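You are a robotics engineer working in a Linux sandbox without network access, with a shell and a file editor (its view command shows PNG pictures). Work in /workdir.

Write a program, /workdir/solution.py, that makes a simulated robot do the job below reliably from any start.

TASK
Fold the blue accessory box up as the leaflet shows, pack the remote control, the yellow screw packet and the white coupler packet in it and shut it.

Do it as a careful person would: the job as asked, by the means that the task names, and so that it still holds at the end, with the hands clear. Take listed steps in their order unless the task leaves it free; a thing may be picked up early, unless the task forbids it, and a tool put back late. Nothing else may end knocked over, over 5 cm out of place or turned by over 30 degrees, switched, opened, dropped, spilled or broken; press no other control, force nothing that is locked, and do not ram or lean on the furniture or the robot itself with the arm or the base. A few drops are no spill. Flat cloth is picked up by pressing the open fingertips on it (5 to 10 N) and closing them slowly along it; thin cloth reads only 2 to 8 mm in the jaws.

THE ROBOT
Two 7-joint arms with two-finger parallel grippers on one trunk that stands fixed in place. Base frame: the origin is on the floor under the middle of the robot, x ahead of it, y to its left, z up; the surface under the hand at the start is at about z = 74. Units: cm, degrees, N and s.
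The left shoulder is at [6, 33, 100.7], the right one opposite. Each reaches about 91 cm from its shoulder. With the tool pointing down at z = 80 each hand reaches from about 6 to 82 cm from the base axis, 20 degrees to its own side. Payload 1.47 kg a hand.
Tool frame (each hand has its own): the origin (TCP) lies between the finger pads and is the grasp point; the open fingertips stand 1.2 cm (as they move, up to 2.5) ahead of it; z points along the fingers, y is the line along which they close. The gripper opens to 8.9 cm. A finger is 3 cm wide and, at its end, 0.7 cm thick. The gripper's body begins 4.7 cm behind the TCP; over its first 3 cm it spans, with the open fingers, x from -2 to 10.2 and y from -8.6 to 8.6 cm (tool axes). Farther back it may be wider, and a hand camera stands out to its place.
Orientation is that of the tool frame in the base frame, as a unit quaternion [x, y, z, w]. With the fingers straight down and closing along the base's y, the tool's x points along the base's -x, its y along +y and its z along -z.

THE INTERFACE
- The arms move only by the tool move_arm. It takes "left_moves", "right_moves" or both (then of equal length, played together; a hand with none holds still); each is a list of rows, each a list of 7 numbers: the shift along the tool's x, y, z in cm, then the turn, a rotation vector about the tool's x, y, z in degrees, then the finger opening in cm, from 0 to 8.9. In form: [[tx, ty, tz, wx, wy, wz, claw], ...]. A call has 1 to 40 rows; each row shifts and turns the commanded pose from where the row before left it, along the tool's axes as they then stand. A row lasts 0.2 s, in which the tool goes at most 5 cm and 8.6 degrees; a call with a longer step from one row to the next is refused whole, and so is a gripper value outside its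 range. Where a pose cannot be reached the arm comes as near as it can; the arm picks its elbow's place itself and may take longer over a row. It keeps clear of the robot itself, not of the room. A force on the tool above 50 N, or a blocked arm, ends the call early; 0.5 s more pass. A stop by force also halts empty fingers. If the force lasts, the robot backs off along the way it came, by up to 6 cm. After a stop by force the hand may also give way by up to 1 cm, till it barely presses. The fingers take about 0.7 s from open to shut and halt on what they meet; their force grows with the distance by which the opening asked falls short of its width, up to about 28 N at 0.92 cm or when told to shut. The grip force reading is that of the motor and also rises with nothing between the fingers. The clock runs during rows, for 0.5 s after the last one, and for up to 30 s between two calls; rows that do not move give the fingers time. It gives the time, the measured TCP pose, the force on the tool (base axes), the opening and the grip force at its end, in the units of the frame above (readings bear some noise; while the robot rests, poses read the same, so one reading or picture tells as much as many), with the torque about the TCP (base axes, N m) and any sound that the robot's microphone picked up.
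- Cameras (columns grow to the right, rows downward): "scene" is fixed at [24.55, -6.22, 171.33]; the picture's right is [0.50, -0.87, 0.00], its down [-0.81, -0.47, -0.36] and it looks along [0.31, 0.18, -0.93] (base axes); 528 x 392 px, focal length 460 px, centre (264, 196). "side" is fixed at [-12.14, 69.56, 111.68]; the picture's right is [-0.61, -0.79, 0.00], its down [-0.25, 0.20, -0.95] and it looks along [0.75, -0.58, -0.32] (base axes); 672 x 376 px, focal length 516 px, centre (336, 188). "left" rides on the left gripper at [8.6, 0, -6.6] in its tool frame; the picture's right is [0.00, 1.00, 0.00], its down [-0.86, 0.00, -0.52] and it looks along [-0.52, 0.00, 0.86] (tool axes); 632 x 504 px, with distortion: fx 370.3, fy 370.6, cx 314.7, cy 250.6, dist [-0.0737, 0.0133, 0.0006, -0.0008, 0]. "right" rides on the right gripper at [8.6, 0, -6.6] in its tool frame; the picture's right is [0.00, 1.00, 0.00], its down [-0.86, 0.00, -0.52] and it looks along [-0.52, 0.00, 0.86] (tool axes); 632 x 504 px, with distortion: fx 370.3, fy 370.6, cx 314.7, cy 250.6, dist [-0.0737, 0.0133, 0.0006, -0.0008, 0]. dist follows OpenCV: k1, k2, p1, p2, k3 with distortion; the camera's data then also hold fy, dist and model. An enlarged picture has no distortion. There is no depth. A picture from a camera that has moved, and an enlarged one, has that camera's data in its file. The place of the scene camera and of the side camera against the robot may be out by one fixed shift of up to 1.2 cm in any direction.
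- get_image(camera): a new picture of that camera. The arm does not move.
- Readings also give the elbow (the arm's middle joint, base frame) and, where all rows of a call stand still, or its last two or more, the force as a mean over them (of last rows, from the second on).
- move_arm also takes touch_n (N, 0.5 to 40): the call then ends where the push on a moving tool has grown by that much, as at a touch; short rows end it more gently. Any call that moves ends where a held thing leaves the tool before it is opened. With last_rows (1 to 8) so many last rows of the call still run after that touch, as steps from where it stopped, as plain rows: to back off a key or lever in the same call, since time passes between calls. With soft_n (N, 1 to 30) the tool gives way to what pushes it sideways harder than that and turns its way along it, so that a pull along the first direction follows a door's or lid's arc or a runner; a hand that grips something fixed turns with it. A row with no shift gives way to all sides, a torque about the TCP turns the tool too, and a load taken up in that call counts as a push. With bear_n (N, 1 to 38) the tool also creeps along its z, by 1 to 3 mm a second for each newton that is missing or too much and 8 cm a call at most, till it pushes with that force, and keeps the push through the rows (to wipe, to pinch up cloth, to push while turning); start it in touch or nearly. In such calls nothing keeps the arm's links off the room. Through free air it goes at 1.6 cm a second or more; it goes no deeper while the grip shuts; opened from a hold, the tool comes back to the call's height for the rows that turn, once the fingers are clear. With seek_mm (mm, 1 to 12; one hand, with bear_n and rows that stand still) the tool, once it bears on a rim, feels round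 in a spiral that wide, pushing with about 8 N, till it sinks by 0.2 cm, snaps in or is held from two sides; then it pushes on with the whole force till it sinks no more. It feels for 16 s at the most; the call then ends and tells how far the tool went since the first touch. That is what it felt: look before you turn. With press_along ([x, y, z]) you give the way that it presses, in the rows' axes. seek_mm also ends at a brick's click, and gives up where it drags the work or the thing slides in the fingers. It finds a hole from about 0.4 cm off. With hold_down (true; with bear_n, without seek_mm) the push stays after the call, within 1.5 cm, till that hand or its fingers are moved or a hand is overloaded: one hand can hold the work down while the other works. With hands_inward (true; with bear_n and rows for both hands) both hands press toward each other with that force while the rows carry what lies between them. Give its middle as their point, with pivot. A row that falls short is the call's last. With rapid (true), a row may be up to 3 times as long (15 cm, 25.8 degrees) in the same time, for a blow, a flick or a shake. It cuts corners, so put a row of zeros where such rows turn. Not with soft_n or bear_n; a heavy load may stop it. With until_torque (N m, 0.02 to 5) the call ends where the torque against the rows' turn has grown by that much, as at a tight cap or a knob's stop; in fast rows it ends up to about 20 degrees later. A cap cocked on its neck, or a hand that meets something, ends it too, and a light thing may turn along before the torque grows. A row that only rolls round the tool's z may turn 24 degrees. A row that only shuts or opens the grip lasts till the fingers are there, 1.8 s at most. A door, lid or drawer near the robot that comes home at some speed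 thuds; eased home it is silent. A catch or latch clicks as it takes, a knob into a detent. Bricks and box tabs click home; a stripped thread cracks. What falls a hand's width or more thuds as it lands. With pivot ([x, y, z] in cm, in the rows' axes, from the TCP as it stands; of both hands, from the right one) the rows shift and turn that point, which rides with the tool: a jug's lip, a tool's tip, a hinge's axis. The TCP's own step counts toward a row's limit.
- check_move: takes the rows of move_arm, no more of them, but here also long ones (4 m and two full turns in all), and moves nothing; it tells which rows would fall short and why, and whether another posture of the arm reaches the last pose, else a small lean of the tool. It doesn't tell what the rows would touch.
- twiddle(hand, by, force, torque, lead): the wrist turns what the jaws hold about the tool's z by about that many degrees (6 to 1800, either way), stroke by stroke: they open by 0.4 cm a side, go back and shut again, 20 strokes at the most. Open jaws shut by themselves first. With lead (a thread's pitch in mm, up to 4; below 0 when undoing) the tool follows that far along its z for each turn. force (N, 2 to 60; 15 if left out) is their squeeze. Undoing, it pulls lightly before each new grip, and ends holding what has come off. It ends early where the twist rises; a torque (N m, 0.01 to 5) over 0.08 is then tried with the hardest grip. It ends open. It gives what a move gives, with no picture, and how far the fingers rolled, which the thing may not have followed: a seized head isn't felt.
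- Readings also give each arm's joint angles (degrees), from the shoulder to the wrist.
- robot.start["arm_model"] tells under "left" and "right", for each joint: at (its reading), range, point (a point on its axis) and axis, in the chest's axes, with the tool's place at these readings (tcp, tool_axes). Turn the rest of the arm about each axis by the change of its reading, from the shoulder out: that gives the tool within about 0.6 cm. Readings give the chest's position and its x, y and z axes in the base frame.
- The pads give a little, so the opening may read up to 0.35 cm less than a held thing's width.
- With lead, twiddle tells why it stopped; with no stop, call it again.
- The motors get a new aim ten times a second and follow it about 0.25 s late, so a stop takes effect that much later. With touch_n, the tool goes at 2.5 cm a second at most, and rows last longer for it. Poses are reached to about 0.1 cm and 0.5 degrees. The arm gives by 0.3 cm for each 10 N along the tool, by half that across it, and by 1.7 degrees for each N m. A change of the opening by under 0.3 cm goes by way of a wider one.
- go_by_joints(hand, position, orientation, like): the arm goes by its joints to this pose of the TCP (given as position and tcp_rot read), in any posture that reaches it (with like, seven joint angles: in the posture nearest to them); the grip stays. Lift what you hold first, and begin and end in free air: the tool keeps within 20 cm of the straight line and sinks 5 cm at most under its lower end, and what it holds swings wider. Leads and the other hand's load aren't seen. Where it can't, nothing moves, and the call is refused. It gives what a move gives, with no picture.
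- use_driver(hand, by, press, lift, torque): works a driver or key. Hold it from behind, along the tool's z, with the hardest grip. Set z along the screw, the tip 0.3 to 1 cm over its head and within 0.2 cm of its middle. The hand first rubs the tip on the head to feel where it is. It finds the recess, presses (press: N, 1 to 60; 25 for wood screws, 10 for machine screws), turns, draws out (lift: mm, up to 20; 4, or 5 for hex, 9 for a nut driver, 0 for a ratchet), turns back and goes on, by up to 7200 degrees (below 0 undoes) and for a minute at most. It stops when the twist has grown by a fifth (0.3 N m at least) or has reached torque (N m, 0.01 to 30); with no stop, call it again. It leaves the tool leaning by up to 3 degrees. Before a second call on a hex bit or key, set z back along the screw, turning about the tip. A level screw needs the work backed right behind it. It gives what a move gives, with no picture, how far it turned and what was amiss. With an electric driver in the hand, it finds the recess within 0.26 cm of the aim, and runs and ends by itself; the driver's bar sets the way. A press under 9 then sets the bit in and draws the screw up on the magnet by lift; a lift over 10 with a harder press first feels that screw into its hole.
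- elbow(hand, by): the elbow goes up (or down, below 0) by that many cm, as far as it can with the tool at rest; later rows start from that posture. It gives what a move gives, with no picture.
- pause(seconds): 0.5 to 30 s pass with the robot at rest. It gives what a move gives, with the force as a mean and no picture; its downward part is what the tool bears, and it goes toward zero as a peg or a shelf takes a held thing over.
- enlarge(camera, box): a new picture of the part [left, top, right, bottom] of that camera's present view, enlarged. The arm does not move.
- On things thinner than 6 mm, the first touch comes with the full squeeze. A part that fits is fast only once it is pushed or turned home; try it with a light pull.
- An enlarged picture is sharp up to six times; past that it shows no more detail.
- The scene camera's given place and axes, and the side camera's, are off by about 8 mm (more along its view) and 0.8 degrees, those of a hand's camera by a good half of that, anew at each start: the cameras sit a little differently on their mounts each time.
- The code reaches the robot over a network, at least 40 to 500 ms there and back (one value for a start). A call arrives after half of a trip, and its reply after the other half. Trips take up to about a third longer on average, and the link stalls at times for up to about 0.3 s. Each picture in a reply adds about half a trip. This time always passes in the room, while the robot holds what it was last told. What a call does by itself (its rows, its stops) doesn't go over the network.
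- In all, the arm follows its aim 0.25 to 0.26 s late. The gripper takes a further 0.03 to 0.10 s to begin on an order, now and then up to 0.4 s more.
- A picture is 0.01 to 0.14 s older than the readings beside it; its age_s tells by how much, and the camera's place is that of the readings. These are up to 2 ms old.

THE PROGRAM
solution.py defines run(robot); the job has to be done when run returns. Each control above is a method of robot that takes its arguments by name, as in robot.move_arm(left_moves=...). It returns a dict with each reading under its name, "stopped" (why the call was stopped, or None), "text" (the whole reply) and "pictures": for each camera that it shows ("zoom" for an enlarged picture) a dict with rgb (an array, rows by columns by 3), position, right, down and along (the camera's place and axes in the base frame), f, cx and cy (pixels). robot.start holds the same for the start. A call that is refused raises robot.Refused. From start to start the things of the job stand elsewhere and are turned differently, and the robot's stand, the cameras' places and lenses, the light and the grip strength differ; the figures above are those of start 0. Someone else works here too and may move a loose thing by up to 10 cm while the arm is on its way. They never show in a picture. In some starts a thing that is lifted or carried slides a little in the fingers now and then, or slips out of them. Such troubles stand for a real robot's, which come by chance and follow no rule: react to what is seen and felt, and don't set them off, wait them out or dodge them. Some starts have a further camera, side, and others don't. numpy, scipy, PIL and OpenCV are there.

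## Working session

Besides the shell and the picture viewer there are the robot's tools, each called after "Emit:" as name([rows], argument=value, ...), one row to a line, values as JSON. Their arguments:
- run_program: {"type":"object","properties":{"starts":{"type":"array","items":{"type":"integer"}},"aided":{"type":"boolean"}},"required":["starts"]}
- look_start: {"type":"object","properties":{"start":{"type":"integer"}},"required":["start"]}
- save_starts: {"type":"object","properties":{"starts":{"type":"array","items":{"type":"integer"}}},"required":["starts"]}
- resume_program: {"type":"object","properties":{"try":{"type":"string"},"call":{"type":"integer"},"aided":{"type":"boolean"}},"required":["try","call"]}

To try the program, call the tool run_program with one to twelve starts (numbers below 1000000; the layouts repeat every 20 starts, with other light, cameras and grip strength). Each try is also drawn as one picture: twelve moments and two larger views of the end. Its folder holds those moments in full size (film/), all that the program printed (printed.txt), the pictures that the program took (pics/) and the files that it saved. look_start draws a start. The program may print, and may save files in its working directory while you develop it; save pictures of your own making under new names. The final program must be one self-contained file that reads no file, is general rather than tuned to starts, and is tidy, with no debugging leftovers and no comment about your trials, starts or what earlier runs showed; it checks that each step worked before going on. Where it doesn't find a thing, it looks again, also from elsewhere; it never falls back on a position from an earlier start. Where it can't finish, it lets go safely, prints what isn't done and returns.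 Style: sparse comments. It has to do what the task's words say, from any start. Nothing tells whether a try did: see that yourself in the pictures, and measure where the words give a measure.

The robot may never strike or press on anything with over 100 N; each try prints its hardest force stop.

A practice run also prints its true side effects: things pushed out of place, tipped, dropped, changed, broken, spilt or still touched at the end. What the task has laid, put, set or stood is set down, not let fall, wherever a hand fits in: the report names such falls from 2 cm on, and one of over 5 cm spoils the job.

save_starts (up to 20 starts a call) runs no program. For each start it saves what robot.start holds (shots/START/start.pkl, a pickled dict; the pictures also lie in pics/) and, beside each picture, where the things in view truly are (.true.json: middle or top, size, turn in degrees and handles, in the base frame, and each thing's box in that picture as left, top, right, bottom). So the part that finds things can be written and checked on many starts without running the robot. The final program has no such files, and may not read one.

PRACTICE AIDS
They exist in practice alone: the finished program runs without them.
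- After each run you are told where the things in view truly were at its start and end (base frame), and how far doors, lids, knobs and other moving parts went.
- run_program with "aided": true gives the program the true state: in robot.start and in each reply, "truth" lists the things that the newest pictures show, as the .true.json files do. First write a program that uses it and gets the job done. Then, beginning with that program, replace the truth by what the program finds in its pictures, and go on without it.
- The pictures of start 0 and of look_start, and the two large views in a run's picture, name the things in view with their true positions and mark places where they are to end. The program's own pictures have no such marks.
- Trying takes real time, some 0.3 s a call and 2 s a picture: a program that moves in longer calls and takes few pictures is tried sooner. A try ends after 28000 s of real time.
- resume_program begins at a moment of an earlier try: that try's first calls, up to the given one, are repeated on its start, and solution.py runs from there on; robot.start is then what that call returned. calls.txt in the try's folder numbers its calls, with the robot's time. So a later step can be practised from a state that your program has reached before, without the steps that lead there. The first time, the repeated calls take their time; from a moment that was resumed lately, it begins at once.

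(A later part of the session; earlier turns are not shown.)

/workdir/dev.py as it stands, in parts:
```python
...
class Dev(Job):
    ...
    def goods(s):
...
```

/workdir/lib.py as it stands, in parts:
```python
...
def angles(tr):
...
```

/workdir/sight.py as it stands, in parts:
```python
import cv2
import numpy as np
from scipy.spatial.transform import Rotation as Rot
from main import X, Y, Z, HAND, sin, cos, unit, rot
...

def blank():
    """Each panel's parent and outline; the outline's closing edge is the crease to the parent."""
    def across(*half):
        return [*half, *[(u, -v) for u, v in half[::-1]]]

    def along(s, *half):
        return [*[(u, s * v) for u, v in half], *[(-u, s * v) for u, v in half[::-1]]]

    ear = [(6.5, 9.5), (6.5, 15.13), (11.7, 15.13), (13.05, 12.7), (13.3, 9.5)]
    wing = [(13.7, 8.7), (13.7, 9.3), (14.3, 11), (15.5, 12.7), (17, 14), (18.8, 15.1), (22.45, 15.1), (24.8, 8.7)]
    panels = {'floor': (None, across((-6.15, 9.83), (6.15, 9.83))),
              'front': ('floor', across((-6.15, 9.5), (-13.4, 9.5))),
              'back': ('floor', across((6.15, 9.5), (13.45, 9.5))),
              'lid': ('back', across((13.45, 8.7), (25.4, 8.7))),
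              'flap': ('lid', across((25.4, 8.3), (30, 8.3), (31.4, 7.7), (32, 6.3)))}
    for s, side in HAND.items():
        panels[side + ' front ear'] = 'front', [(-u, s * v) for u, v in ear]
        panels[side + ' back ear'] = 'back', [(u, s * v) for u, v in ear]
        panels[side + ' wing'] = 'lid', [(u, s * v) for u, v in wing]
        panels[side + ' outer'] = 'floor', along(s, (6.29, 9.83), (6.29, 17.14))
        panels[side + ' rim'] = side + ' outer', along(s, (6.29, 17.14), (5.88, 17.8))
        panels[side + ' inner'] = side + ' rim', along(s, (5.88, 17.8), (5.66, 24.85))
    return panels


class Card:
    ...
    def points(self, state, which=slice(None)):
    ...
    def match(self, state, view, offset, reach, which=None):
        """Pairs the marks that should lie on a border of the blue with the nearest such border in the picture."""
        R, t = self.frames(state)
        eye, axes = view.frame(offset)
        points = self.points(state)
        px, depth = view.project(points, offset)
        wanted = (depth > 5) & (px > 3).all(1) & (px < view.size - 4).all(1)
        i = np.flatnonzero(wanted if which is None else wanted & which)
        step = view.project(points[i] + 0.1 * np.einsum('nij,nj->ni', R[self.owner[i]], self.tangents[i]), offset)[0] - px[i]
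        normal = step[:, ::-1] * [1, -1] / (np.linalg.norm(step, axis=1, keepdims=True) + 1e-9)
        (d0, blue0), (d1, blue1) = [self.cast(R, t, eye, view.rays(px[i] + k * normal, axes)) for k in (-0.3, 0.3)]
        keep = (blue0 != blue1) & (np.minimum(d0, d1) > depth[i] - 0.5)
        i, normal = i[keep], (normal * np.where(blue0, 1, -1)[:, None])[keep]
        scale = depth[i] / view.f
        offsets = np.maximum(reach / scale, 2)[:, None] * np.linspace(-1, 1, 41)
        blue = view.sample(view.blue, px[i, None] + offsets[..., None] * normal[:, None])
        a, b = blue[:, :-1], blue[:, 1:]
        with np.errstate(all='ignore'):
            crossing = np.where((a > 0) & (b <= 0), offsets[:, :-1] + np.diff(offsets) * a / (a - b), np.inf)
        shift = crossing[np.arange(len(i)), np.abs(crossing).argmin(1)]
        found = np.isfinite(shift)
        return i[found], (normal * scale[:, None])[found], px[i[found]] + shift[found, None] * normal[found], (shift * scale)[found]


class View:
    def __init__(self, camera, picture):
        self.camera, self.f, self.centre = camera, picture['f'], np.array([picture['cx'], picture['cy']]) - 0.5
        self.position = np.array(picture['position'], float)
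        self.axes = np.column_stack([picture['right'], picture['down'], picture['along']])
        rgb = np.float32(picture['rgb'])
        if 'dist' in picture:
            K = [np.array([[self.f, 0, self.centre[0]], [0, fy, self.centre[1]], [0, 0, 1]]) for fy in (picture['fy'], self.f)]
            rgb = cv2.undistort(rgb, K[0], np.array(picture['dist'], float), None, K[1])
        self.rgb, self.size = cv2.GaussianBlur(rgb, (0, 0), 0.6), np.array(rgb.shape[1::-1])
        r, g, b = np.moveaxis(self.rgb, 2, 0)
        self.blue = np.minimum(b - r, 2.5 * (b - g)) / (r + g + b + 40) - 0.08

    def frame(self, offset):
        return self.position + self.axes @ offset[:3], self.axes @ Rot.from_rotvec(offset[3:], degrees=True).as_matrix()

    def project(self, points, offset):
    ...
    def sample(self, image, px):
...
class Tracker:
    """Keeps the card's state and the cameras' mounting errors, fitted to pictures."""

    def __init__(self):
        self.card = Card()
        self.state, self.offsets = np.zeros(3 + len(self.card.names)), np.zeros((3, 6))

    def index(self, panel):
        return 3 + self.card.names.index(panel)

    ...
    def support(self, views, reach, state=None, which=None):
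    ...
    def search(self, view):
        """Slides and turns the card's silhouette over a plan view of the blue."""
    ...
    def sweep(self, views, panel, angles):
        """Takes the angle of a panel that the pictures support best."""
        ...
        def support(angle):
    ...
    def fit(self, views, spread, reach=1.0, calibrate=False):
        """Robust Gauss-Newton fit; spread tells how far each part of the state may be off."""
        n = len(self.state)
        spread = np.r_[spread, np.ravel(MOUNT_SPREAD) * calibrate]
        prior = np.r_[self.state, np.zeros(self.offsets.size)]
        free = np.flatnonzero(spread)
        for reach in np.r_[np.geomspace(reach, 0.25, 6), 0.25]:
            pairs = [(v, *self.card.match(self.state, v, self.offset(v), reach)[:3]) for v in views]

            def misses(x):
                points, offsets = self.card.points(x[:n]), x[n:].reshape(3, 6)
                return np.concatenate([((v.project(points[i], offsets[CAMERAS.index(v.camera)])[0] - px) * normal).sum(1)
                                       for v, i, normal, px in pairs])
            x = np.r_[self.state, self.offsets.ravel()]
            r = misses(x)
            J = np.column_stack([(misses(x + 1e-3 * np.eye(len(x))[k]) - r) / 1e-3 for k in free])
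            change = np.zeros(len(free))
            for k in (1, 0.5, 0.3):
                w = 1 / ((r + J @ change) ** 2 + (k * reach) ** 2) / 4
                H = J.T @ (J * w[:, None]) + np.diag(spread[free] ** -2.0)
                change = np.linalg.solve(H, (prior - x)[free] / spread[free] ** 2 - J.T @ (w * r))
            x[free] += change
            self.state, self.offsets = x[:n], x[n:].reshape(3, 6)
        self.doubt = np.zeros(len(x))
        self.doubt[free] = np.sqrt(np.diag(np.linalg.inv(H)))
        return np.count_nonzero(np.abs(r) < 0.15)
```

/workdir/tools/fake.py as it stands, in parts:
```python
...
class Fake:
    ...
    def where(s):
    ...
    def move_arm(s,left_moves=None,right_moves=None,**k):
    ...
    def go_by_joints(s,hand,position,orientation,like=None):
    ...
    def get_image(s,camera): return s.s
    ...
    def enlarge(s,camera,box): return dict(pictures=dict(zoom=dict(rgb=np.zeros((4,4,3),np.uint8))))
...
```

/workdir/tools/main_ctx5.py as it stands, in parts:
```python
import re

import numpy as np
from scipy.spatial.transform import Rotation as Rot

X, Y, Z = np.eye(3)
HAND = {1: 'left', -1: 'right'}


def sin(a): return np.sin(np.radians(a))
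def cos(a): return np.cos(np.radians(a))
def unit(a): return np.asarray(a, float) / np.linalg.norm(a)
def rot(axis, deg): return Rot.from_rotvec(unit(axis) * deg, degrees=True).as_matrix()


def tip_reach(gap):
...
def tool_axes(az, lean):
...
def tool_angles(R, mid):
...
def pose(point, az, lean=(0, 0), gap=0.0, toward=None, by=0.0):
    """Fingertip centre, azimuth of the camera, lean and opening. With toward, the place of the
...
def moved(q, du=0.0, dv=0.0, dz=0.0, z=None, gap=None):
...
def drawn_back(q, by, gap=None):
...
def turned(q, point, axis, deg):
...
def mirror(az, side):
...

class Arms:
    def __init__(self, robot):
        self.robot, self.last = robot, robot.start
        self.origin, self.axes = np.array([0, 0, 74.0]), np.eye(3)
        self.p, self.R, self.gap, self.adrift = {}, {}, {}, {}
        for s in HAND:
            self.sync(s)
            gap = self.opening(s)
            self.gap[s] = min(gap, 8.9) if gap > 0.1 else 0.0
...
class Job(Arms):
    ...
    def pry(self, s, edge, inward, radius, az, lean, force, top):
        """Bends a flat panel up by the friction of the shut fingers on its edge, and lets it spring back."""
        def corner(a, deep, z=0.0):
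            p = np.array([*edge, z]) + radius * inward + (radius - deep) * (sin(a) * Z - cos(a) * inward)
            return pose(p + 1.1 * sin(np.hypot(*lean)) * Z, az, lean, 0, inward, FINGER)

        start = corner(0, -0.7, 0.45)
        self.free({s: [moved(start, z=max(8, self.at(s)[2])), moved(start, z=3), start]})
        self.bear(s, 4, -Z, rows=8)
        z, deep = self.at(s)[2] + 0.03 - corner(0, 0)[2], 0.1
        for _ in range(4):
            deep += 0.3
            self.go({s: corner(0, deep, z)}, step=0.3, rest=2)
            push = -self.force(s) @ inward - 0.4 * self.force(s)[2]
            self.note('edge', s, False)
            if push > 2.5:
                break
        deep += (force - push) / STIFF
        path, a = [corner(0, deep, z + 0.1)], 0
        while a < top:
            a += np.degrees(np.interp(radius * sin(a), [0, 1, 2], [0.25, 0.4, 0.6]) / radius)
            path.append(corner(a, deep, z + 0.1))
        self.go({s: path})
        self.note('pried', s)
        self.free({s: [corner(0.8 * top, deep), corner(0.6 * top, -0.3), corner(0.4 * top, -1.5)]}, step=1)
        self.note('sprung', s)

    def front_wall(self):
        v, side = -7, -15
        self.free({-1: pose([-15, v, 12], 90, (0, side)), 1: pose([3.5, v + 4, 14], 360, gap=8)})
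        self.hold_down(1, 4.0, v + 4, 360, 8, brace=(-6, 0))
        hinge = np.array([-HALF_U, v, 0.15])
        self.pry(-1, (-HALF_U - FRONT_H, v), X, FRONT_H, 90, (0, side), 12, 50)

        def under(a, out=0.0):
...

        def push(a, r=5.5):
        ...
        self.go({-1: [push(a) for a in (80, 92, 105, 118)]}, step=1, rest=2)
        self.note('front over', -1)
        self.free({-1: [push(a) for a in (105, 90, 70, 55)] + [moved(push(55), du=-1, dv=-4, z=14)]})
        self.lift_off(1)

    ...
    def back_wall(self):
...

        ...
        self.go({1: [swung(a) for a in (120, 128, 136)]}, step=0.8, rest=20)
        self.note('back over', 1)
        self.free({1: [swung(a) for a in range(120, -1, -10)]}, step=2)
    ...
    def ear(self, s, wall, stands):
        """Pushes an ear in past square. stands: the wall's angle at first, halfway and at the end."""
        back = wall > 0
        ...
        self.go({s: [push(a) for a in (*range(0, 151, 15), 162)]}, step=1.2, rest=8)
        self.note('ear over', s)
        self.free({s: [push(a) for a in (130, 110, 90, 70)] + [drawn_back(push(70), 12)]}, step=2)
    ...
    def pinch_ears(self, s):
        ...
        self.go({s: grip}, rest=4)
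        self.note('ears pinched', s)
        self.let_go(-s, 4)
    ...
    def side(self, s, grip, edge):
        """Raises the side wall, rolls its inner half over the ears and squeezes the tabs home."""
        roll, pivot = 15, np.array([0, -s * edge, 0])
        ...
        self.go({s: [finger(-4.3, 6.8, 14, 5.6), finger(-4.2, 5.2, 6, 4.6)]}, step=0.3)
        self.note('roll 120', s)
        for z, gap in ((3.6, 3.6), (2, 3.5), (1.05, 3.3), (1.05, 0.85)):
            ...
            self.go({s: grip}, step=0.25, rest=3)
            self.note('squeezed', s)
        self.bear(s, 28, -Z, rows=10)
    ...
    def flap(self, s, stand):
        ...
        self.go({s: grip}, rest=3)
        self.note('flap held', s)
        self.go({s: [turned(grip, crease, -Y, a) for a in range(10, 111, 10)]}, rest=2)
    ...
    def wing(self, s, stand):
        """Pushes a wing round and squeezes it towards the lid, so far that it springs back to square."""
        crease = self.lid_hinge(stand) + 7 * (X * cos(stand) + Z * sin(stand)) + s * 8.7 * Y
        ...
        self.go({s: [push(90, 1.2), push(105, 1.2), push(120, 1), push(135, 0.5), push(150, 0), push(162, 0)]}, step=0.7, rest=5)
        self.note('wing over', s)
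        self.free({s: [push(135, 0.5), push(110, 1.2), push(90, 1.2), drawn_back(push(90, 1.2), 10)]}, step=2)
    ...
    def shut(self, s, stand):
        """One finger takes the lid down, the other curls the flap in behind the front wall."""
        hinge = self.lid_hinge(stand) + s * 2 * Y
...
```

View /tmp/m.png

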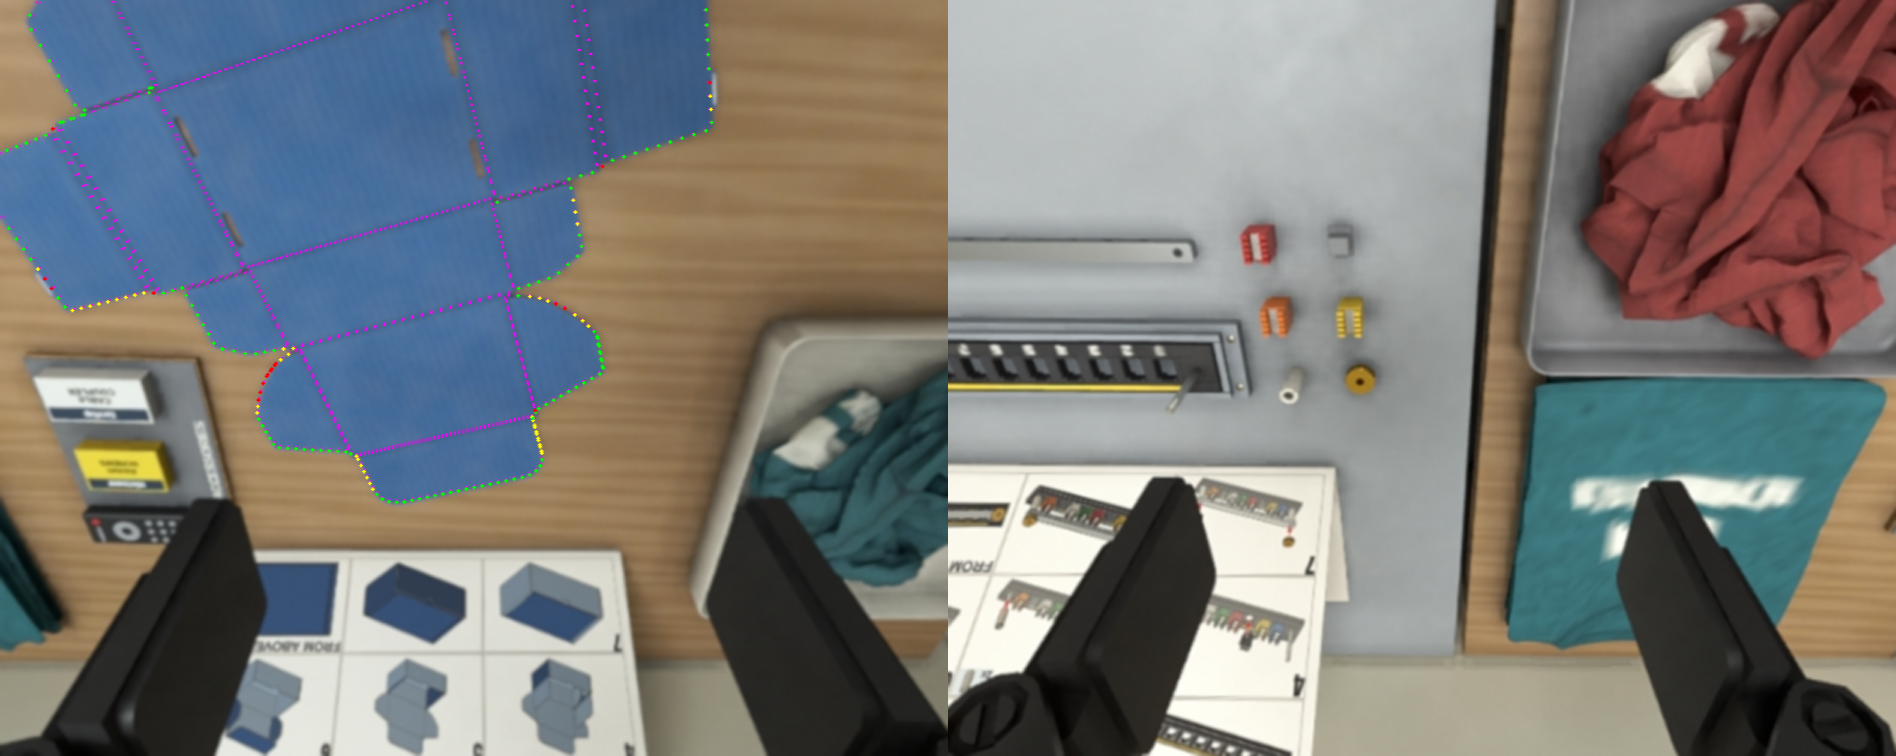

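```bash
cd /workdir; python3 - <<'E'
import re
old=open('tools/main_ctx5.py').read(); sight=open('sight.py').read()
head=old[:old.index('class Arms:')].replace("import numpy as np\n","import cv2\nimport numpy as np\n")
head=head.replace("HAND = {1: 'left', -1: 'right'}\n","""HAND = {1: 'left', -1: 'right'}
TABLE = 74.0
CARD, HALF_U, HALF_V = 0.3, 6.15, 9.83
FRONT_H, BACK_H, LID = 7.25, 7.3, 11.95
FINGER, RIB, STIFF = 0.7, 1.4, 16
LENS = np.array([8.6, 0, -6.6])
GOODS = {'yellow screw packet': (7.0, 4.6, 1.6), 'white coupler packet': (8.4, 4.2, 1.7), 'remote control': (11.0, 4.0, 1.6)}
""")
open('p0.py','w').write(head)
s=sight[sight.index('def blank():'):]
s+='''
    def find(self, view, name, near, radius, floors):
        """Middle of the underside and direction of one of the goods, lying level on one of the floors."""
        length, width, height = GOODS[name]
        offset, steps = self.offset(view), np.arange(-radius - 7, radius + 7, 0.4)
        plan = np.stack([*np.meshgrid(steps, steps), np.zeros(2 * steps.shape)], -1)
        grid = plan + [*near[:2], floors[0] + height]
        colour = np.float32(colour_of(name, view.sample(view.rgb, view.project(grid, offset)[0]), view.light))
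        face, best = width * (1 if 'remote' in name else 0.72), (0,)
        for az in range(0, 180, 10):
            a, b = np.meshgrid(*2 * [0.4 * np.arange(-18, 19)])
            out = np.maximum(abs(a * cos(az) + b * sin(az)) - length / 2, abs(b * cos(az) - a * sin(az)) - face / 2)
            inside, ring = out < 0, (out > 0.3) & (out < 1.3)
            score = cv2.filter2D(colour, -1, inside / inside.sum() - ring / ring.sum()) * (np.linalg.norm(plan, axis=2) < radius)
            best = max(best, (score.max(), *grid.reshape(-1, 3)[score.argmax(), :2], az))
        if best[0] < 0.35:
            return None
        ticks = np.linspace(-0.42, 0.42, 10)
        border = np.array([[[t * length, s * width / 2, 0, s] for t in ticks] for s in (1, -1)] +
                          [[[s * length / 2, t * width, s, 0] for t in ticks] for s in (1, -1)]).reshape(-1, 4)
        x, y, az = best[1:]
        for shift, turn, blur in ((1.4, 9, 0.2), (0.3, 2, 0.1)):
            k = np.linspace(-1, 1, 13)
            tries = np.stack(np.meshgrid(x + shift * k, y + shift * k, az + turn * k[::2], floors), -1).reshape(-1, 4)
            sides = []
            for sign in (1, -1):
                p = (border[:, :2] + sign * blur * border[:, 2:]) @ [1, 1j] * np.exp(1j * np.radians(tries[:, 2:3]))
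                p = np.stack([p.real + tries[:, :1], p.imag + tries[:, 1:2], 0 * p.real + tries[:, 3:] + height], -1)
                sides.append(view.sample(view.rgb, view.project(p, offset)[0]))
            contrast = np.log1p(np.nan_to_num(np.linalg.norm(sides[0] - sides[1], axis=2)) / 15).mean(1)
            x, y, az, z = tries[contrast.argmax()]
        self.quality = best[0], contrast.max()
        return np.array([x, y, z, az])


def colour_of(name, rgb, light):
    r, g, b = np.moveaxis(rgb, 2, 0)
    high, low = rgb.max(2), rgb.min(2)
    if 'yellow' in name:
        return (g - b > 0.45 * (high + 10)) & (g > 0.68 * r)
    if 'white' in name:
        return (low > 0.82 * light) & (low > 0.72 * high)
    return (high < 0.52 * light) & (high - low < 0.25 * high + 6)


'''
s=s.replace("""        self.blue = np.minimum(b - r, 2.5 * (b - g)) / (r + g + b + 40) - 0.08
""","""        self.blue = np.minimum(b - r, 2.5 * (b - g)) / (r + g + b + 40) - 0.08
        wood = (g < 0.9 * r) & (g > 0.62 * r) & (b < 0.85 * g) & (b > 0.35 * r)
        self.light = np.percentile(r[wood], 60) if wood.mean() > 0.02 else 170
""")
open('p1.py','w').write(s)
E
cat > tools/build.sh <<'E'
cd /workdir; cat p0.py p1.py p2.py p3.py > main.py
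E
cat > p2.py <<'E'
class Arms:
    """Moves the fingertips through poses given in the box's frame: u to the lid, v to the left, z up from the table."""

    def __init__(self, robot):
        self.robot, self.last, self.clicks = robot, robot.start, 0
        self.origin, self.axes = TABLE * Z, np.eye(3)
        self.p, self.R, self.gap, self.adrift = {}, {}, {}, {}
        for s in HAND:
            self.sync(s)
            gap = self.opening(s)
            self.gap[s] = min(gap, 8.9) if gap > 0.1 else 0.0

    def local(self, point):
        return self.axes.T @ (point - self.origin)

    def sync(self, s):
        self.p[s] = np.array(self.last[HAND[s] + '_position'], float)
        self.R[s] = Rot.from_quat(self.last[HAND[s] + '_tcp_rot']).as_matrix()
        self.adrift[s] = False

    def opening(self, s):
        return self.last[HAND[s] + '_finger_gap']

    def force(self, s):
        return self.axes.T @ self.last.get(HAND[s] + '_mean force', self.last[HAND[s] + '_ft_force'])

    def at(self, s, measured=False):
        p, R, gap = self.p[s], self.R[s], self.gap[s]
        if measured:
            p, gap = self.last[HAND[s] + '_position'], self.opening(s)
            R = Rot.from_quat(self.last[HAND[s] + '_tcp_rot']).as_matrix()
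        az, lean = tool_angles(self.axes.T @ R, 180 + 140 * s)
        return pose(self.local(p + R[:, 2] * tip_reach(gap)), az, lean, gap)

    def row(self, s, q):
        R = self.axes @ tool_axes(q[3], q[4:6])
        p = self.origin + self.axes @ q[:3] - R[:, 2] * tip_reach(q[6])
        row = [*(self.R[s].T @ (p - self.p[s])), *Rot.from_matrix(self.R[s].T @ R).as_rotvec(degrees=True), np.clip(q[6], 0, 8.9)]
        self.p[s], self.R[s], self.gap[s] = p, R, row[6]
        return [round(float(x), 5) for x in row]

    def go(self, paths, step=3.5, turn=8.0, rest=0, holding=False, **options):
        paths = {s: np.vstack([self.at(s), *np.atleast_2d(path)]) for s, path in paths.items()}
        track = {s: [] for s in paths}
        for i in range(1, max(map(len, paths.values()))):
            legs = {s: (path[min(i - 1, len(path) - 1)], path[min(i, len(path) - 1)]) for s, path in paths.items()}
            n = 1
            for a, b in legs.values():
                n = max(n, np.linalg.norm((b - a)[:3]) / step, (abs(b[3] - a[3]) + np.linalg.norm((b - a)[4:6])) / turn)
            n = int(np.ceil(n - 1e-6))
            for s, (a, b) in legs.items():
                for k in range(1, n + 1):
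                    q = a + (b - a) * k / n
                    if abs(b[6] - a[6]) < 0.31 * n:
                        q[6] = a[6] + np.clip(b[6] - a[6], -0.31 * k, 0.31 * k)
                    track[s].append(q)
        for s in track:
            track[s] += track[s][-1:] * rest
        first = 0
        while first < len(track[next(iter(track))]):
            moves = {HAND[s] + '_moves': [self.row(s, q) for q in t[first:first + 40]] for s, t in track.items()}
            self.last = self.robot.move_arm(**moves, **options)
            self.clicks += str(self.last.get('heard')).count('click')
            stop = self.last['stopped'] or ''
            failed = stop or 'out of reach' in self.last['text']
            if failed or 'bear_n' in options:
                for s in track:
                    self.sync(s)
                    self.adrift[s] = True
            # Card that springs off a finger counts as a lost thing, too.
            if 'left the tool' in stop and not holding:
                first += max(1, int((re.findall(r'row (\d+)', stop) or [40])[0]) - 1)
            elif failed:
                return False
            else:
                first += 40
        return True

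    def free(self, paths, **options):
        """A move that ends in free air, where the commanded pose can be read off again."""
        done = self.go(paths, rest=1, **options)
        for s in paths:
            if self.adrift[s]:
                self.sync(s)
        return done

    def bear(self, s, force, along, path=None, rows=6, **options):
        along = self.R[s].T @ self.axes @ unit(along)
        return self.go({s: self.at(s) if path is None else path}, rest=rows, bear_n=force,
                       press_along=[float(x) for x in along], **options)

    def home(self, s):
        self.last = self.robot.go_by_joints(
            hand=HAND[s], position=HOME[s], like=[0, -27, 0, 132, 0, 75, 0],
            orientation=[float(x) for x in Rot.from_matrix(tool_axes(0, (0, 0))).as_quat()])
        self.sync(s)

    def park(self, s):
        q = self.at(s)
        q = moved(q, z=max(q[2], 13))
        aside = moved(q, dv=s * max(0, 24 - s * q[1]))
        self.free({s: [q, aside, pose(self.local(HOME[s] - 1.5 * Z), mirror(360, s), gap=q[6])]}, step=4.5)
        self.home(s)

    def lift_off(self, s, z=12):
        goal = moved(self.at(s), z=z)
        self.free({s: goal}) or self.free({s: goal})

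    def let_go(self, s, gap=5):
        q = moved(self.at(s), gap=gap)
        self.free({s: [q, moved(q, z=10)]}, step=1.2)

    def hold_down(self, s, u, v, az, gap, lean=(0, 0), force=26, brace=(0, 0)):
        q = pose([u, v, 0.8 + 1.3 * sin(np.hypot(*lean))], az, lean, gap)
        self.free({s: [moved(q, z=max(10, self.at(s)[2])), moved(q, z=3.5), q]})
        self.bear(s, force, -Z, rows=7, hold_down=True)
        slack = np.clip((self.force(s)[:2] + brace) / STIFF, -1.2, 1.2)
        self.bear(s, force, -Z, moved(self.at(s), *slack), rows=2, step=0.25, hold_down=True)


E
python3 - <<'E'
s=open('/workdir/p0.py').read()
s=s.replace("LENS =","HOME = {1: [38, 46, 103], -1: [40, -30, 103]}\nLENS =")
s+='''def peek(target, az, lean, distance):
    """The open hand's pose from which its camera sees the target, clear of the fingers."""
    return pose(target - tool_axes(az, lean) @ (LENS + distance * unit([-0.4, 0, 0.92]) - 1.2 * Z), az, lean, 8.9)


class GiveUp(Exception):
    pass


'''
open('/workdir/p0.py','w').write(s)
E
cat > p3.py <<'E'
class Job(Arms):
    def __init__(self, robot):
        super().__init__(robot)
        self.seen, self.goods = Tracker(), {}
        self.scene = View('scene', robot.start['pictures']['scene'])

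    def note(self, *a): pass

    def view(self, camera):
        return View(camera, self.robot.get_image(camera=camera)['pictures'][camera])

    def close_up(self, points):
        px = self.scene.project(points, self.seen.offset(self.scene))[0]
        box = np.clip([px.min(0) - 14, px.max(0) + 14], [[0, 0], [40, 40]], [self.scene.size - 40, self.scene.size])
        return View('scene', self.robot.enlarge(camera='scene', box=[int(x) for x in box.ravel()])['pictures']['zoom'])

    def adopt(self):
        self.origin, self.axes = np.array([*self.seen.state[:2], TABLE]), rot(Z, self.seen.state[2])

    def look(self, *hands, check=(), views=()):
        """Fits the box to new pictures; the panels to check may stand at any angle."""
        seen, before = self.seen, self.seen.state.copy()
        views = [*views, self.close_up(seen.card.points(before)), *[self.view(HAND[s]) for s in hands]]
        spread = np.r_[1.5, 1.5, 3, np.where(before[3:], 8, 2)]
        if seen.fit(views, spread, 1.5) < 0.45:
            first, seen.state = seen.state, before.copy()
            views.append(self.view('scene'))
            seen.search(views[-1])
            seen.fit(views, spread, 2)
            seen.state = max(first, seen.state, key=lambda state: seen.support(views, 0.3, state))
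        for panel in check:
            seen.sweep(views, panel, range(0, 125, 3))
        if check:
            seen.fit(views, spread, 0.6)
        self.adopt()
        self.note('look', views, check)
        return np.linalg.norm(seen.state[:2] - before[:2])

    def survey(self):
        """Finds the flat blank and calibrates the cameras on it."""
        for s in (1, -1, 1):
            with suppress(self.robot.Refused):
                self.home(s)
        spread = np.r_[3, 3, 5, np.zeros(len(self.seen.card.names))]
        for attempt in range(3):
            self.seen.state[:2] = 42, 16
            scene = self.view('scene')
            if not self.seen.search(scene):
                self.free({s: moved(self.at(s), du=-5, dv=6 * s) for s in HAND})
                continue
            self.seen.fit([scene], spread, 2.5)
            self.adopt()
            views = [self.close_up(self.seen.card.points(self.seen.state))]
            for s, target in ((1, (6, 7, 0)), (-1, (0, -9, 0))):
                for az in (450, 270):
                    self.free({s: peek(np.array(target), mirror(az, s), (0, 0), 32)}, step=4.5)
                    views.append(self.view(HAND[s]))
                self.park(s)
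            share = self.seen.fit(views, spread, 3, calibrate=True)
            self.adopt()
            self.note('survey', views, ())
            if share > 0.6:
                return
        raise GiveUp('the flat box was not found')

    def spot_goods(self):
        view = self.close_up(np.array([[x, y, TABLE] for x in (45, 88) for y in (-34, 16)]))
        middle = [66, -9]
        for name in GOODS:
            place = self.seen.find(view, name, middle, 19 if self.goods else 35, [TABLE + 1])
            if place is not None:
                middle = middle if self.goods else place
                self.goods[name] = place
        self.note('goods', [view], ())

    def pry(self, s, edge, inward, radius, az, lean, force, top):
        """Bends a flat panel up by the friction of the shut fingers on its edge, and lets it spring back."""
        def corner(a, deep, z=0.0):
            p = np.array([*edge, z]) + radius * inward + (radius - deep) * (sin(a) * Z - cos(a) * inward)
            return pose(p + 1.1 * sin(np.hypot(*lean)) * Z, az, lean, 0, inward, FINGER)

        start = corner(0, -0.7, 0.45)
        self.free({s: [moved(start, z=max(8, self.at(s)[2])), moved(start, z=3), start]})
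        self.bear(s, 4, -Z, rows=8)
        z, deep = self.at(s)[2] + 0.03 - corner(0, 0)[2], 0.1
        for _ in range(4):
            deep += 0.3
            self.go({s: corner(0, deep, z)}, step=0.3, rest=2)
            push = -self.force(s) @ inward - 0.4 * self.force(s)[2]
            if push > 2.5:
                break
        deep += (force - push) / STIFF
        path, a = [corner(0, deep, z + 0.1)], 0
        while a < top:
            a += np.degrees(np.interp(radius * sin(a), [0, 1, 2], [0.25, 0.4, 0.6]) / radius)
            path.append(corner(a, deep, z + 0.1))
        self.go({s: path})
        self.note('pried', s)
        self.free({s: [corner(0.8 * top, deep), corner(0.6 * top, -0.3), corner(0.4 * top, -1.5)]}, step=1)

    def front_wall(self):
        v, side = -7, -15
        hinge = np.array([-HALF_U, v, 0.15])

        def under(a, out=0.0):
            q = pose(hinge + rot(Y, a) @ [-FRONT_H - out, 0, -0.15], 90, (-10, side), 0, X, RIB)
            return drawn_back(q, np.interp(a, [20, 60], [-1.5, -2]))

        def push(a, r=5.5):
            return pose(hinge + rot(Y, a) @ [-r, 0, -0.15], 90, (-12, side), 0, X, FINGER)

        for force in (12, 13, 15, 17):
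            self.free({-1: pose([-15, v, 12], 90, (0, side)), 1: pose([3.5, v + 4, 14], 360, gap=8)}, step=4.5)
            self.look(1, -1)
            self.hold_down(1, 4.0, v + 4, 360, 8, brace=(-6, 0))
            if self.look(1, -1) < 1:
                if self.seen['front'] < 14:
                    self.pry(-1, (-HALF_U - FRONT_H, v), X, FRONT_H, 90, (0, side), force, 50)
                    self.seen['front'] = 21
                    self.look(-1, 1, check=['front'])
                if self.seen['front'] > 14:
                    a = min(self.seen['front'], 45)
                    path = [under(a, 1), under(a)] + [under(b, -0.3) for b in np.linspace(a, 62, 4)[1:]]
                    self.go({-1: path}, step=0.7)
                    self.go({-1: [push(a) for a in (80, 92, 105, 118)]}, step=1, rest=2)
                    self.note('front over', -1)
                    self.free({-1: [push(a) for a in (105, 90, 70, 55)] + [moved(push(55), du=-1, dv=-4, z=14)]})
                    self.seen['front'] = 65
            self.lift_off(1)
            self.look(1, -1, check=['front'])
            if self.seen['front'] > 50:
                return
            self.lift_off(-1)
        raise GiveUp('the front wall did not come up')

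    def pinch_front(self, s, v):
        for _ in range(3):
            q = pose([-HALF_U, s * v, 3.4], 180 + 90 * s, (0, 20 * s))
            wide = moved(q, du=-np.interp(self.seen['front'], [65, 90], [1.8, 1]), gap=7.5)
            self.free({s: [moved(wide, z=max(12, self.at(s)[2])), moved(wide, z=10), wide]})
            self.go({s: [moved(q, du=-0.4, gap=2.5), q]}, step=0.5, rest=3)
            self.note('pinched', s)
            if 0.08 < self.opening(s) < 0.6:
                self.seen['front'] = 90
                return
            self.let_go(s)
            self.park(s)
            self.look(check=['front'])
        raise GiveUp('the front wall could not be gripped')

    def carry(self, s, x, y, yaw):
        q, shift = self.at(s), self.local([x, y, TABLE])
        goal = moved(turned(q, np.zeros(3), Z, yaw - self.seen.state[2]), *shift)
        self.go({s: [moved(q, dz=0.3), moved(goal, dz=0.3), goal]}, step=2, turn=4)
        self.seen.state[:3] = x, y, yaw
        self.adopt()

    def tilt_front(self, s, *angles, **options):
        grip = self.at(s)
        self.go({s: [turned(grip, np.array([-HALF_U, 0, 0.15]), Y, a + grip[4] * -1 - 90) for a in angles]}, **options)
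        self.seen['front'] = angles[-1]

    def back_wall(self, s):
        """With the back wall held flat, the floor is swung up and over it by the front wall."""
        front, back = np.array([-HALF_U, 0, 0.15]), np.array([HALF_U, 0, 0.15])
        grip, beside = self.at(s), pose([10, -18 * s, 15], mirror(360, -s), (0, -15 * s))

        def swung(a):
            q = turned(grip, front, Y, np.interp(a, [70, 135], [0, 18]))
            return moved(q, *(back + rot(Y, a) @ (front - back) - front))

        for _ in range(2):
            self.free({-s: beside}, step=4.5)
            self.hold_down(-s, 12, -5 * s, beside[3], 0, beside[4:6], 20)
            self.go({s: [swung(a) for a in (*range(10, 81, 10), 88)]}, step=1.2)
            self.bear(s, 9, -Z, rows=5)
            self.note('back 88', s)
            sag = self.at(s) - swung(88)
            q = self.at(-s)
            self.free({-s: [moved(q, z=4), moved(q, du=3, dv=-10 * s, z=15), moved(beside, 2, -14 * s, 3)]})
            self.bear(s, 9, -Z, [swung(a) + sag for a in (96, 104, 112)], rows=0, step=0.8)
            self.go({s: [swung(a) for a in (120, 128, 136)]}, step=0.8, rest=20)
            self.note('back over', s)
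            self.free({s: [swung(a) for a in range(120, -1, -10)]}, step=2)
            self.seen['back'] = 60
            self.look(s, -s, check=['back'])
            if self.seen['back'] > 45:
                self.tilt_front(s, 105, 120, 135, turn=5, rest=15)
                self.tilt_front(s, 120, 105, 90)
                return
        raise GiveUp('the back wall did not come up')

    def workplace(self, start):
        """Where both hands reach round the box, with its right side clear of the goods' board."""
        y, x = np.clip(start[1], 14, 19), np.clip(start[0], 42, 43)
        for name, (gx, gy, _, az) in self.goods.items():
            if gy < y:
                x = min(x, gx - 8.2 * abs(cos(az)) - 3.3 * abs(sin(az)) - 7.3)
        return max(x, start[0] - 8, 40), y, 0

    def walls(self):
        start = self.seen.state[:3].copy()
        self.front_wall()
        s = 1 if np.linalg.norm((self.origin + self.axes @ [-HALF_U, 11.5, 0])[:2] - [6, 33]) > 26.5 else -1
        self.park(-s)
        self.pinch_front(s, 3)
        if self.origin[0] > 45:
            self.carry(s, *(self.origin - self.axes[:, 0] * min(6.5, self.origin[0] - 43))[:2], self.seen.state[2])
        self.back_wall(s)
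        self.park(-s)
        self.carry(s, *self.workplace(start))
        if s < 0:
            self.let_go(s)
            self.park(s)
            self.seen['front'] = 74
            self.look(check=['front'])
            self.pinch_front(1, 3)

    def ear(self, s, wall, stands):
        """Pushes an ear in past square. stands: the wall's angle at first, halfway and at the end."""
        back = wall > 0

        def push(a, stand=None, off=0.0):
            stand = stand or np.interp(a, [0, 45, 90, 150], [stands[1] - 5 * back, stands[1], stands[1] - 5 * back, stands[2]])
            up, inward = np.array([wall * cos(stand), 0, sin(stand)]), np.array([-wall * sin(stand), 0, cos(stand)])
            az = mirror(375 if back else 360, s)
            lean = (np.interp(a, [0, 15, 45], [8, -6, -15]), s * 52) if back else (-12 * (a > 40), 25 * s)
            x, y, _ = tool_axes(az, lean).T
            out = s * Y * sin(a) - inward * cos(a)
            p = [wall * HALF_U, s * 9.5, 0.15] + np.interp(a, [0, 70], [3.4, 2.2]) * up
            p += np.interp(a, [30, 70], [4.4, 4]) * (s * Y * cos(a) + inward * sin(a))
            return pose(p + out * (off + 0.15 + 1.5 * abs(x @ out) + FINGER * abs(y @ out)), az, lean)

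        start = push(0, stands[0], 1.0)
        self.free({s: [drawn_back(start, 15), start]})
        self.go({s: [push(a) for a in (*range(0, 151, 15), 162)]}, step=1.2, rest=8)
        self.note('ear over', s)
        self.free({s: [push(a) for a in (130, 110, 90, 70)] + [drawn_back(push(70), 12)]}, step=2)
        self.seen[HAND[s] + (' back ear' if back else ' front ear')] = 88

    def nudge_back(self):
        def behind(a, v):
            return pose([HALF_U, v, 0.15] + 12.5 * (X * cos(a) + Z * sin(a)) + 1.7 * (X * sin(a) - Z * cos(a)), 0, (8, -50))
        self.free({-1: [behind(60, -21), behind(48, -21), behind(48, -11.5)]})
        self.go({-1: [behind(a, -11.5) for a in (60, 70, 80, 88, 94)]}, step=1.5, rest=6)
        self.free({-1: [behind(80, -11.5), behind(62, -11.5), behind(62, -22)]})
        self.seen['back'] = 72

    def inspect(self, s, *check):
        self.free({s: peek(np.array([2, 9 * s, 4]), mirror(360, s), (-25, 35 * s), 23)})
        self.look(s, -s, check=check)

    def ears(self, s):
        names = HAND[s] + ' front ear', HAND[s] + ' back ear'
        for _ in range(3):
            front, back = self.seen['front'], self.seen['back']
            if self.seen[names[0]] < 75:
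                self.ear(s, -1, (front, front, front))
            if self.seen[names[1]] < 75:
                self.ear(s, 1, (back, back + 3, back) if s > 0 else (back - 2, 88, 65))
            if s < 0:
                self.nudge_back()
            self.inspect(s, *names)
            if min(self.seen[name] for name in names) > 75:
                return
        raise GiveUp(f'the {HAND[s]} ears did not stay in')

    def pinch_ears(self):
        """Pinches the tips of both right ears and draws them down to the floor, which stands both walls up."""
        extra = np.zeros(2)
        for _ in range(4):
            back = self.seen['back']
            self.tilt_front(1, back + 0.5 + extra[0])
            self.park(-1)
            grip = pose([0, -9.55, 1.85 + 0.1 * (72 - back + extra[1])], 180)
            self.free({-1: [moved(grip, z=14, gap=3.5), moved(grip, gap=3.5)]}, step=4.5)
            self.go({-1: grip}, rest=4)
            self.note('ears pinched', -1)
            self.let_go(1, 4)
            self.bear(-1, 30, -Z, rows=12, hold_down=True)
            self.seen['front'] = self.seen['back'] = 87
            self.inspect(1, 'front', 'back')
            return moved(grip, z=0.1)

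    def side(self, s, grip, edge):
        """Raises the side wall, rolls its inner half over the ears and squeezes the tabs home."""
        roll, pivot = 15, np.array([0, -s * edge, 0])
        crease = np.array([0, s * HALF_V, 0.15])

        def finger(w, z, lean, gap=0.0, out=0.0, u=-2.3, forward=12):
            q = pose([u, s * (HALF_V + w), z + 1.5 * sin(forward)], mirror(360, s), (-forward, 0), gap, -s * Y, gap / 2 + out)
            return turned(q, np.array([0, s * (HALF_V + w), z]), -s * X, lean)

        def hook(r, a, lean, out=0.0):
            tip = pivot + rot(s * X, r) @ (crease - pivot) + (15.2 + out) * (s * Y * cos(a) + Z * sin(a))
            return finger(s * tip[1] - HALF_V - 3.2 * sin(lean), tip[2] - 3.2 * cos(lean), lean, 0, RIB, forward=12 * (1 - r / roll))

        def holder(r):
            return turned(grip, pivot, s * X, r)

        def squeeze(gap, z=1.05):
            return finger(0.15 - gap, z, 0, gap)

        self.free({-s: [holder(roll / 2), holder(roll)], s: moved(hook(roll, 6, 50, 5), z=20)})
        self.free({s: [hook(roll, 6, 50, 4), hook(roll, 6, 50)]})
        plan = [(roll, 24, 50), (11, 33, 48), (7, 43, 44), (3, 53, 38), (0, 62, 32)]
        self.go({-s: [holder(r) for r, _, _ in plan], s: [hook(*p) for p in plan]}, step=1.5)
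        self.note('side 60')
        self.go({s: [finger(2.5, 12, 30, 0, FINGER), finger(0, 12.6, 30, 2, FINGER), finger(-2.6, 11.7, 30, 5, FINGER),
                     finger(-4, 9.8, 26, 7, FINGER / 2), finger(-4.2, 8, 20, 7)]}, step=0.6)
        self.go({s: [finger(-4.3, 6.8, 14, 5.6), finger(-4.2, 5.2, 6, 4.6)]}, step=0.3)
        self.note('roll 120', s)
        self.clicks = 0
        self.go({s: [squeeze(3.6, 3.6), squeeze(3.5, 2), squeeze(3.3)]}, step=0.25, rest=2)
        for _ in range(3):
            self.go({s: [squeeze(2), squeeze(0.85)]}, step=0.25, rest=3)
            self.note('squeezed', s)
            if not self.clicks:
                self.bear(s, 28, -Z, rows=10)
                self.note('pressed', s)
            self.free({s: moved(self.at(s), z=1.8, gap=0)})
            grip = self.at(s)
            if not self.clicks:
                self.go({s: moved(grip, gap=3)}, rest=4)
                self.note('relaxed', s)
            if self.clicks:
                self.go({s: grip}, rest=3)
                for panel, angle in (('outer', 90), ('rim', 83), ('inner', 97)):
                    self.seen[f'{HAND[s]} {panel}'] = angle
                return grip
        raise GiveUp(f'the {HAND[s]} wall did not lock')

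    def build(self):
        self.walls()
        self.inspect(-1, 'back')
        self.ears(-1)
        grip = self.pinch_ears()
        self.ears(1)
        self.park(1)
        grip = self.side(1, grip, 17.3)
        self.let_go(-1, 3)
        self.park(-1)
        self.side(-1, grip, 10)
        self.let_go(-1, 3)
        self.park(-1)
        x, y = self.origin[:2]
        self.carry(1, x, min(27, max([y] + [g[1] + 23 for g in self.goods.values() if g[0] < x + 26])), 0)
        self.let_go(1, 3)
        self.park(1)
        self.look(check=['back'])

    def grip_for(self, name):
        centre, width = self.local(self.goods[name][:3]), GOODS[name][1]
        az = (self.goods[name][3] - self.seen.state[2] + 50) % 180 - 50
        away = (centre - self.local([6, -33, 0]))[:2]
        along, across = np.array([cos(az), sin(az)]), np.array([-sin(az), cos(az)])
        bank = np.clip(2.2 * (np.linalg.norm(away - 12 * along) - 67), 0, 15) * np.sign(away @ across)
        hold = (0.7 if 'remote' in name else 0.35) + 1.5 * sin(25)
        return pose(centre + (hold + width / 2 * sin(abs(bank))) * Z, az, -25 * along - bank * across, width + 2), hold

    def round_wing(self, q):
        return [pose([-3, -26, 14], 0, (-25, 0), q[6]), moved(q, dv=min(0, -26 - q[1]), z=14), moved(q, z=14)]

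    def pick(self, name):
        width = GOODS[name][1]
        for attempt in range(6):
            grip, hold = self.grip_for(name)
            hover = moved(grip, z=10, gap=8.9)
            self.free({-1: [moved(self.at(-1), z=14)] + self.round_wing(hover) * (attempt == 0) + [hover]}, step=4.5)
            view = self.view('right')
            place = self.seen.find(view, name, self.goods[name], 12, [TABLE + 1, TABLE])
            self.note('found', [view], (name, place))
            if place is None:
                raise GiveUp(f'the {name} was not found')
            shifted, self.goods[name] = np.linalg.norm((place - self.goods[name])[:2]), place
            if shifted > 2.5:
                continue
            grip, hold = self.grip_for(name)
            self.free({-1: moved(grip, z=5)})
            self.go({-1: grip}, step=0.6)
            self.go({-1: moved(grip, gap=width - 1)}, rest=3)
            self.note('gripped', -1)
            if abs(self.opening(-1) - width) < 0.5:
                return hold
            self.free({-1: grip})
        raise GiveUp(f'the {name} could not be picked up')

    def stow(self, name, s):
        """Sets one of the goods down along the box's depth; packets are pushed aside to make room in the middle."""
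        width, v = GOODS[name][1], 2.4 * s
        hold = self.pick(name)
        spot = pose([0.35, v, CARD + hold], 0, (-25, 0), width - 1)
        self.go({-1: self.round_wing(self.at(-1))[::-1] + [moved(spot, du=-1, z=13), moved(spot, z=10)]}, holding=True)
        view = self.view('right')
        self.look(views=[view])
        held = self.origin + self.axes @ (self.at(-1)[:3] - hold * Z)
        place = self.seen.find(view, name, held, 3, [held[2]])
        self.note('held', [view], (name, place, held))
        self.go({-1: moved(spot, dz=1)}, holding=True)
        self.go({-1: moved(spot, dz=0.05)}, step=0.4)
        self.note('down', -1)
        loose = moved(spot, dz=0.1, gap=width + 0.6)
        self.free({-1: [loose, moved(loose, z=4)]}, step=1)
        if s:
            start = pose([0.35, v - s * (width / 2 + FINGER + 0.6), 1.4], 0, (-25, 0))
            end = pose([0.35, s * (7.7 - width - FINGER), 1.4], 0, (-25, 0))
            self.free({-1: [moved(start, z=4), start, end, moved(end, dv=-0.5 * s)]}, step=1.5)
        self.free({-1: pose([-1, 0, 13], 0, (-25, 0), 8.9 * (not s) + 0.0)} if 0 else {-1: moved(self.at(-1), z=13)})
        self.free({-1: pose([-3, -2, 13], 0, (-25, 0), 8.9)})
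        view = self.view('right')
        place = self.seen.find(view, name, self.origin, 9, [TABLE + CARD])
        self.note('stowed', [view], (name, place))

    def pack(self):
        self.spot_goods()
        for name, s in zip(GOODS, (1, -1, 0)):
            self.stow(name, s)
        self.park(-1)

    def lid_hinge(self, stand):
        return np.array([HALF_U + BACK_H * cos(stand), 0, 0.15 + BACK_H * sin(stand)])

    def flap(self, s, stand):
        up = X * cos(stand) + Z * sin(stand)
        crease = self.lid_hinge(stand) + LID * up
        grip = turned(pose(crease + [0, s * 4.5, 4.2], 180 + 270 * s, (0, s * 63)), crease, Y, 90 - stand)
        self.free({s: [drawn_back(grip, 14, 6), moved(grip, gap=6)]})
        self.go({s: grip}, rest=3)
        self.note('flap held', s)
        self.go({s: [turned(grip, crease, -Y, a) for a in range(10, 111, 10)]}, rest=2)
        self.go({s: [turned(grip, crease, -Y, a) for a in range(100, 59, -10)]})
        self.free({s: [moved(self.at(s), gap=3), drawn_back(self.at(s), 14, 3)]})
        self.seen['flap'] = 57

    def wing(self, s, stand):
        """Pushes a wing round and squeezes it towards the lid, so far that it springs back to square."""
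        crease = self.lid_hinge(stand) + 7 * (X * cos(stand) + Z * sin(stand)) + s * 8.7 * Y
        az, lean = 180 + 90 * s, (0, s * 65)
        x = tool_axes(az, lean)[:, 0]

        def push(a, room=None, off=0.0):
            out = X * cos(a) + s * Y * sin(a)
            p = crease + 4.3 * (s * Y * cos(a) - X * sin(a)) + (0.15 + off) * out
            p += (FINGER * max(0, cos(a)) * X + 1.5 * abs(x[1]) * s * Y)
            gap = 0 if room is None else crease[0] + 0.15 + room - p[0]
            return pose(p + gap / 2 * X, az, lean, gap)

        start = push(0, off=2)
        self.free({s: [drawn_back(start, 10), start]})
        self.go({s: [push(a) for a in range(0, 91, 15)]}, step=1.2)
        self.go({s: [push(90, 1.2), push(105, 1.2), push(120, 1), push(135, 0.5), push(150, 0), push(162, 0)]}, step=0.7, rest=5)
        self.note('wing over', s)
        self.free({s: [push(135, 0.5), push(110, 1.2), push(90, 1.2), drawn_back(push(90, 1.2), 10)]}, step=2)
        self.seen[HAND[s] + ' wing'] = 88

    def shut(self, s, stand):
        """One finger takes the lid down, the other curls the flap in behind the front wall."""
        hinge = self.lid_hinge(stand) + s * 2 * Y

        def ray(a):
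            return Z * cos(a) - X * sin(a)

        def claw(tilt, bend, d, room=0.0):
            lean, corner = 0.35 * max(tilt, 0), hinge + LID * ray(tilt)
            front = corner + d * ray(tilt + bend) + 0.15 * ray(tilt + bend - 90)
            back = corner + 0.15 * ray(tilt - 90)
            back = back + ray(tilt) * ((front - back) @ ray(lean)) / cos(tilt - lean) + room * X
            return pose((front + back) / 2, 180 + 90 * s, (-lean, 0), np.linalg.norm(back - front))

        def press(tilt, gap):
            return pose(hinge + 8.5 * ray(tilt) + 0.15 * ray(tilt - 90), 180 + 90 * s, (-23, 0), gap, X, gap / 2)

        tilt = stand - 90
        start = claw(tilt, 112, 4.5, 1.5)
        self.free({s: [moved(start, dv=12 * s, dz=10), moved(start, dz=10), moved(start, dz=5)]})
        self.go({s: [start, claw(tilt, 112, 4.5)]}, step=1)
        for tilts in ((5, 13, 20, 26, 32, 38, 44), (50, 55), (60, 64), (68, 72)):
            self.go({s: [claw(a, np.interp(a, [20, 45, 64, 72], [112, 121, 121, 112]), np.interp(a, [0, 50], [4.5, 3.8])) for a in tilts]}, step=0.8)
            self.note('lid', s)
        self.go({s: [press(a, 7) for a in (72, 78, 84, 89, 93)]}, step=0.8, rest=2)
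        self.note('lid down', s)
        self.free({s: [moved(self.at(s), du=-0.5, dz=2), moved(self.at(s), du=-1, z=20)]})
        self.seen['lid'], self.seen['flap'] = 91, 88

    def close(self):
        self.look()
        self.pinch_front(1, 4)
        if self.origin[1] > 16.5:
            self.carry(1, self.origin[0], 15, -2)
        self.flap(-1, 88)
        self.wing(-1, 88)
        self.park(-1)
        self.let_go(1)
        self.park(1)
        self.look(check=['flap', 'right wing'])
        self.pinch_front(-1, 4)
        self.wing(1, 88)
        self.park(1)
        self.let_go(-1)
        self.park(-1)
        self.look(check=['left wing'])
        self.shut(-1, 90)
        self.park(-1)
        self.look(check=['lid'])

    def work(self):
        self.survey()
        self.spot_goods()
        self.build()
        self.pack()
        self.close()
E
python3 - <<'E'
s=open('/workdir/p0.py').read().replace("import re\n","import re\nfrom contextlib import suppress\n"); open('/workdir/p0.py','w').write(s)
s=open('/workdir/p3.py').read().replace("        self.free({-1: pose([-1, 0, 13], 0, (-25, 0), 8.9 * (not s) + 0.0)} if 0 else {-1: moved(self.at(-1), z=13)})\n","        self.lift_off(-1, 13)\n").replace("a + grip[4] * -1 - 90","a - 90 - np.degrees(np.arctan2(-z[0], -z[2]))").replace("""        grip = self.at(s)
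        self.go({s: [turned(grip, np.array""","""        grip = self.at(s)
        z = tool_axes(grip[3], grip[4:6])[:, 2]
        self.go({s: [turned(grip, np.array"""); open('/workdir/p3.py','w').write(s)
s=open('/workdir/p1.py').read()
s=s.replace("""        found = np.isfinite(shift)
        return i[found], (normal * scale[:, None])[found], px[i[found]] + shift[found, None] * normal[found], (shift * scale)[found]
""","""        found = np.isfinite(shift)
        return i[found], (normal * scale[:, None])[found], px[i[found]] + shift[found, None] * normal[found], shift * scale
""")
s=s.replace("""        return np.count_nonzero(np.abs(r) < 0.15)
""","""        self.shares = [np.mean(np.abs(np.r_[self.card.match(self.state, v, self.offset(v), 0.3)[3], 1]) < 0.2) for v in views]
        return min(self.shares) if calibrate else max(self.shares)
""")
open('/workdir/p1.py','w').write(s)
E
sh tools/build.sh; python3 -c "import main"
```

```text
(no output)
```

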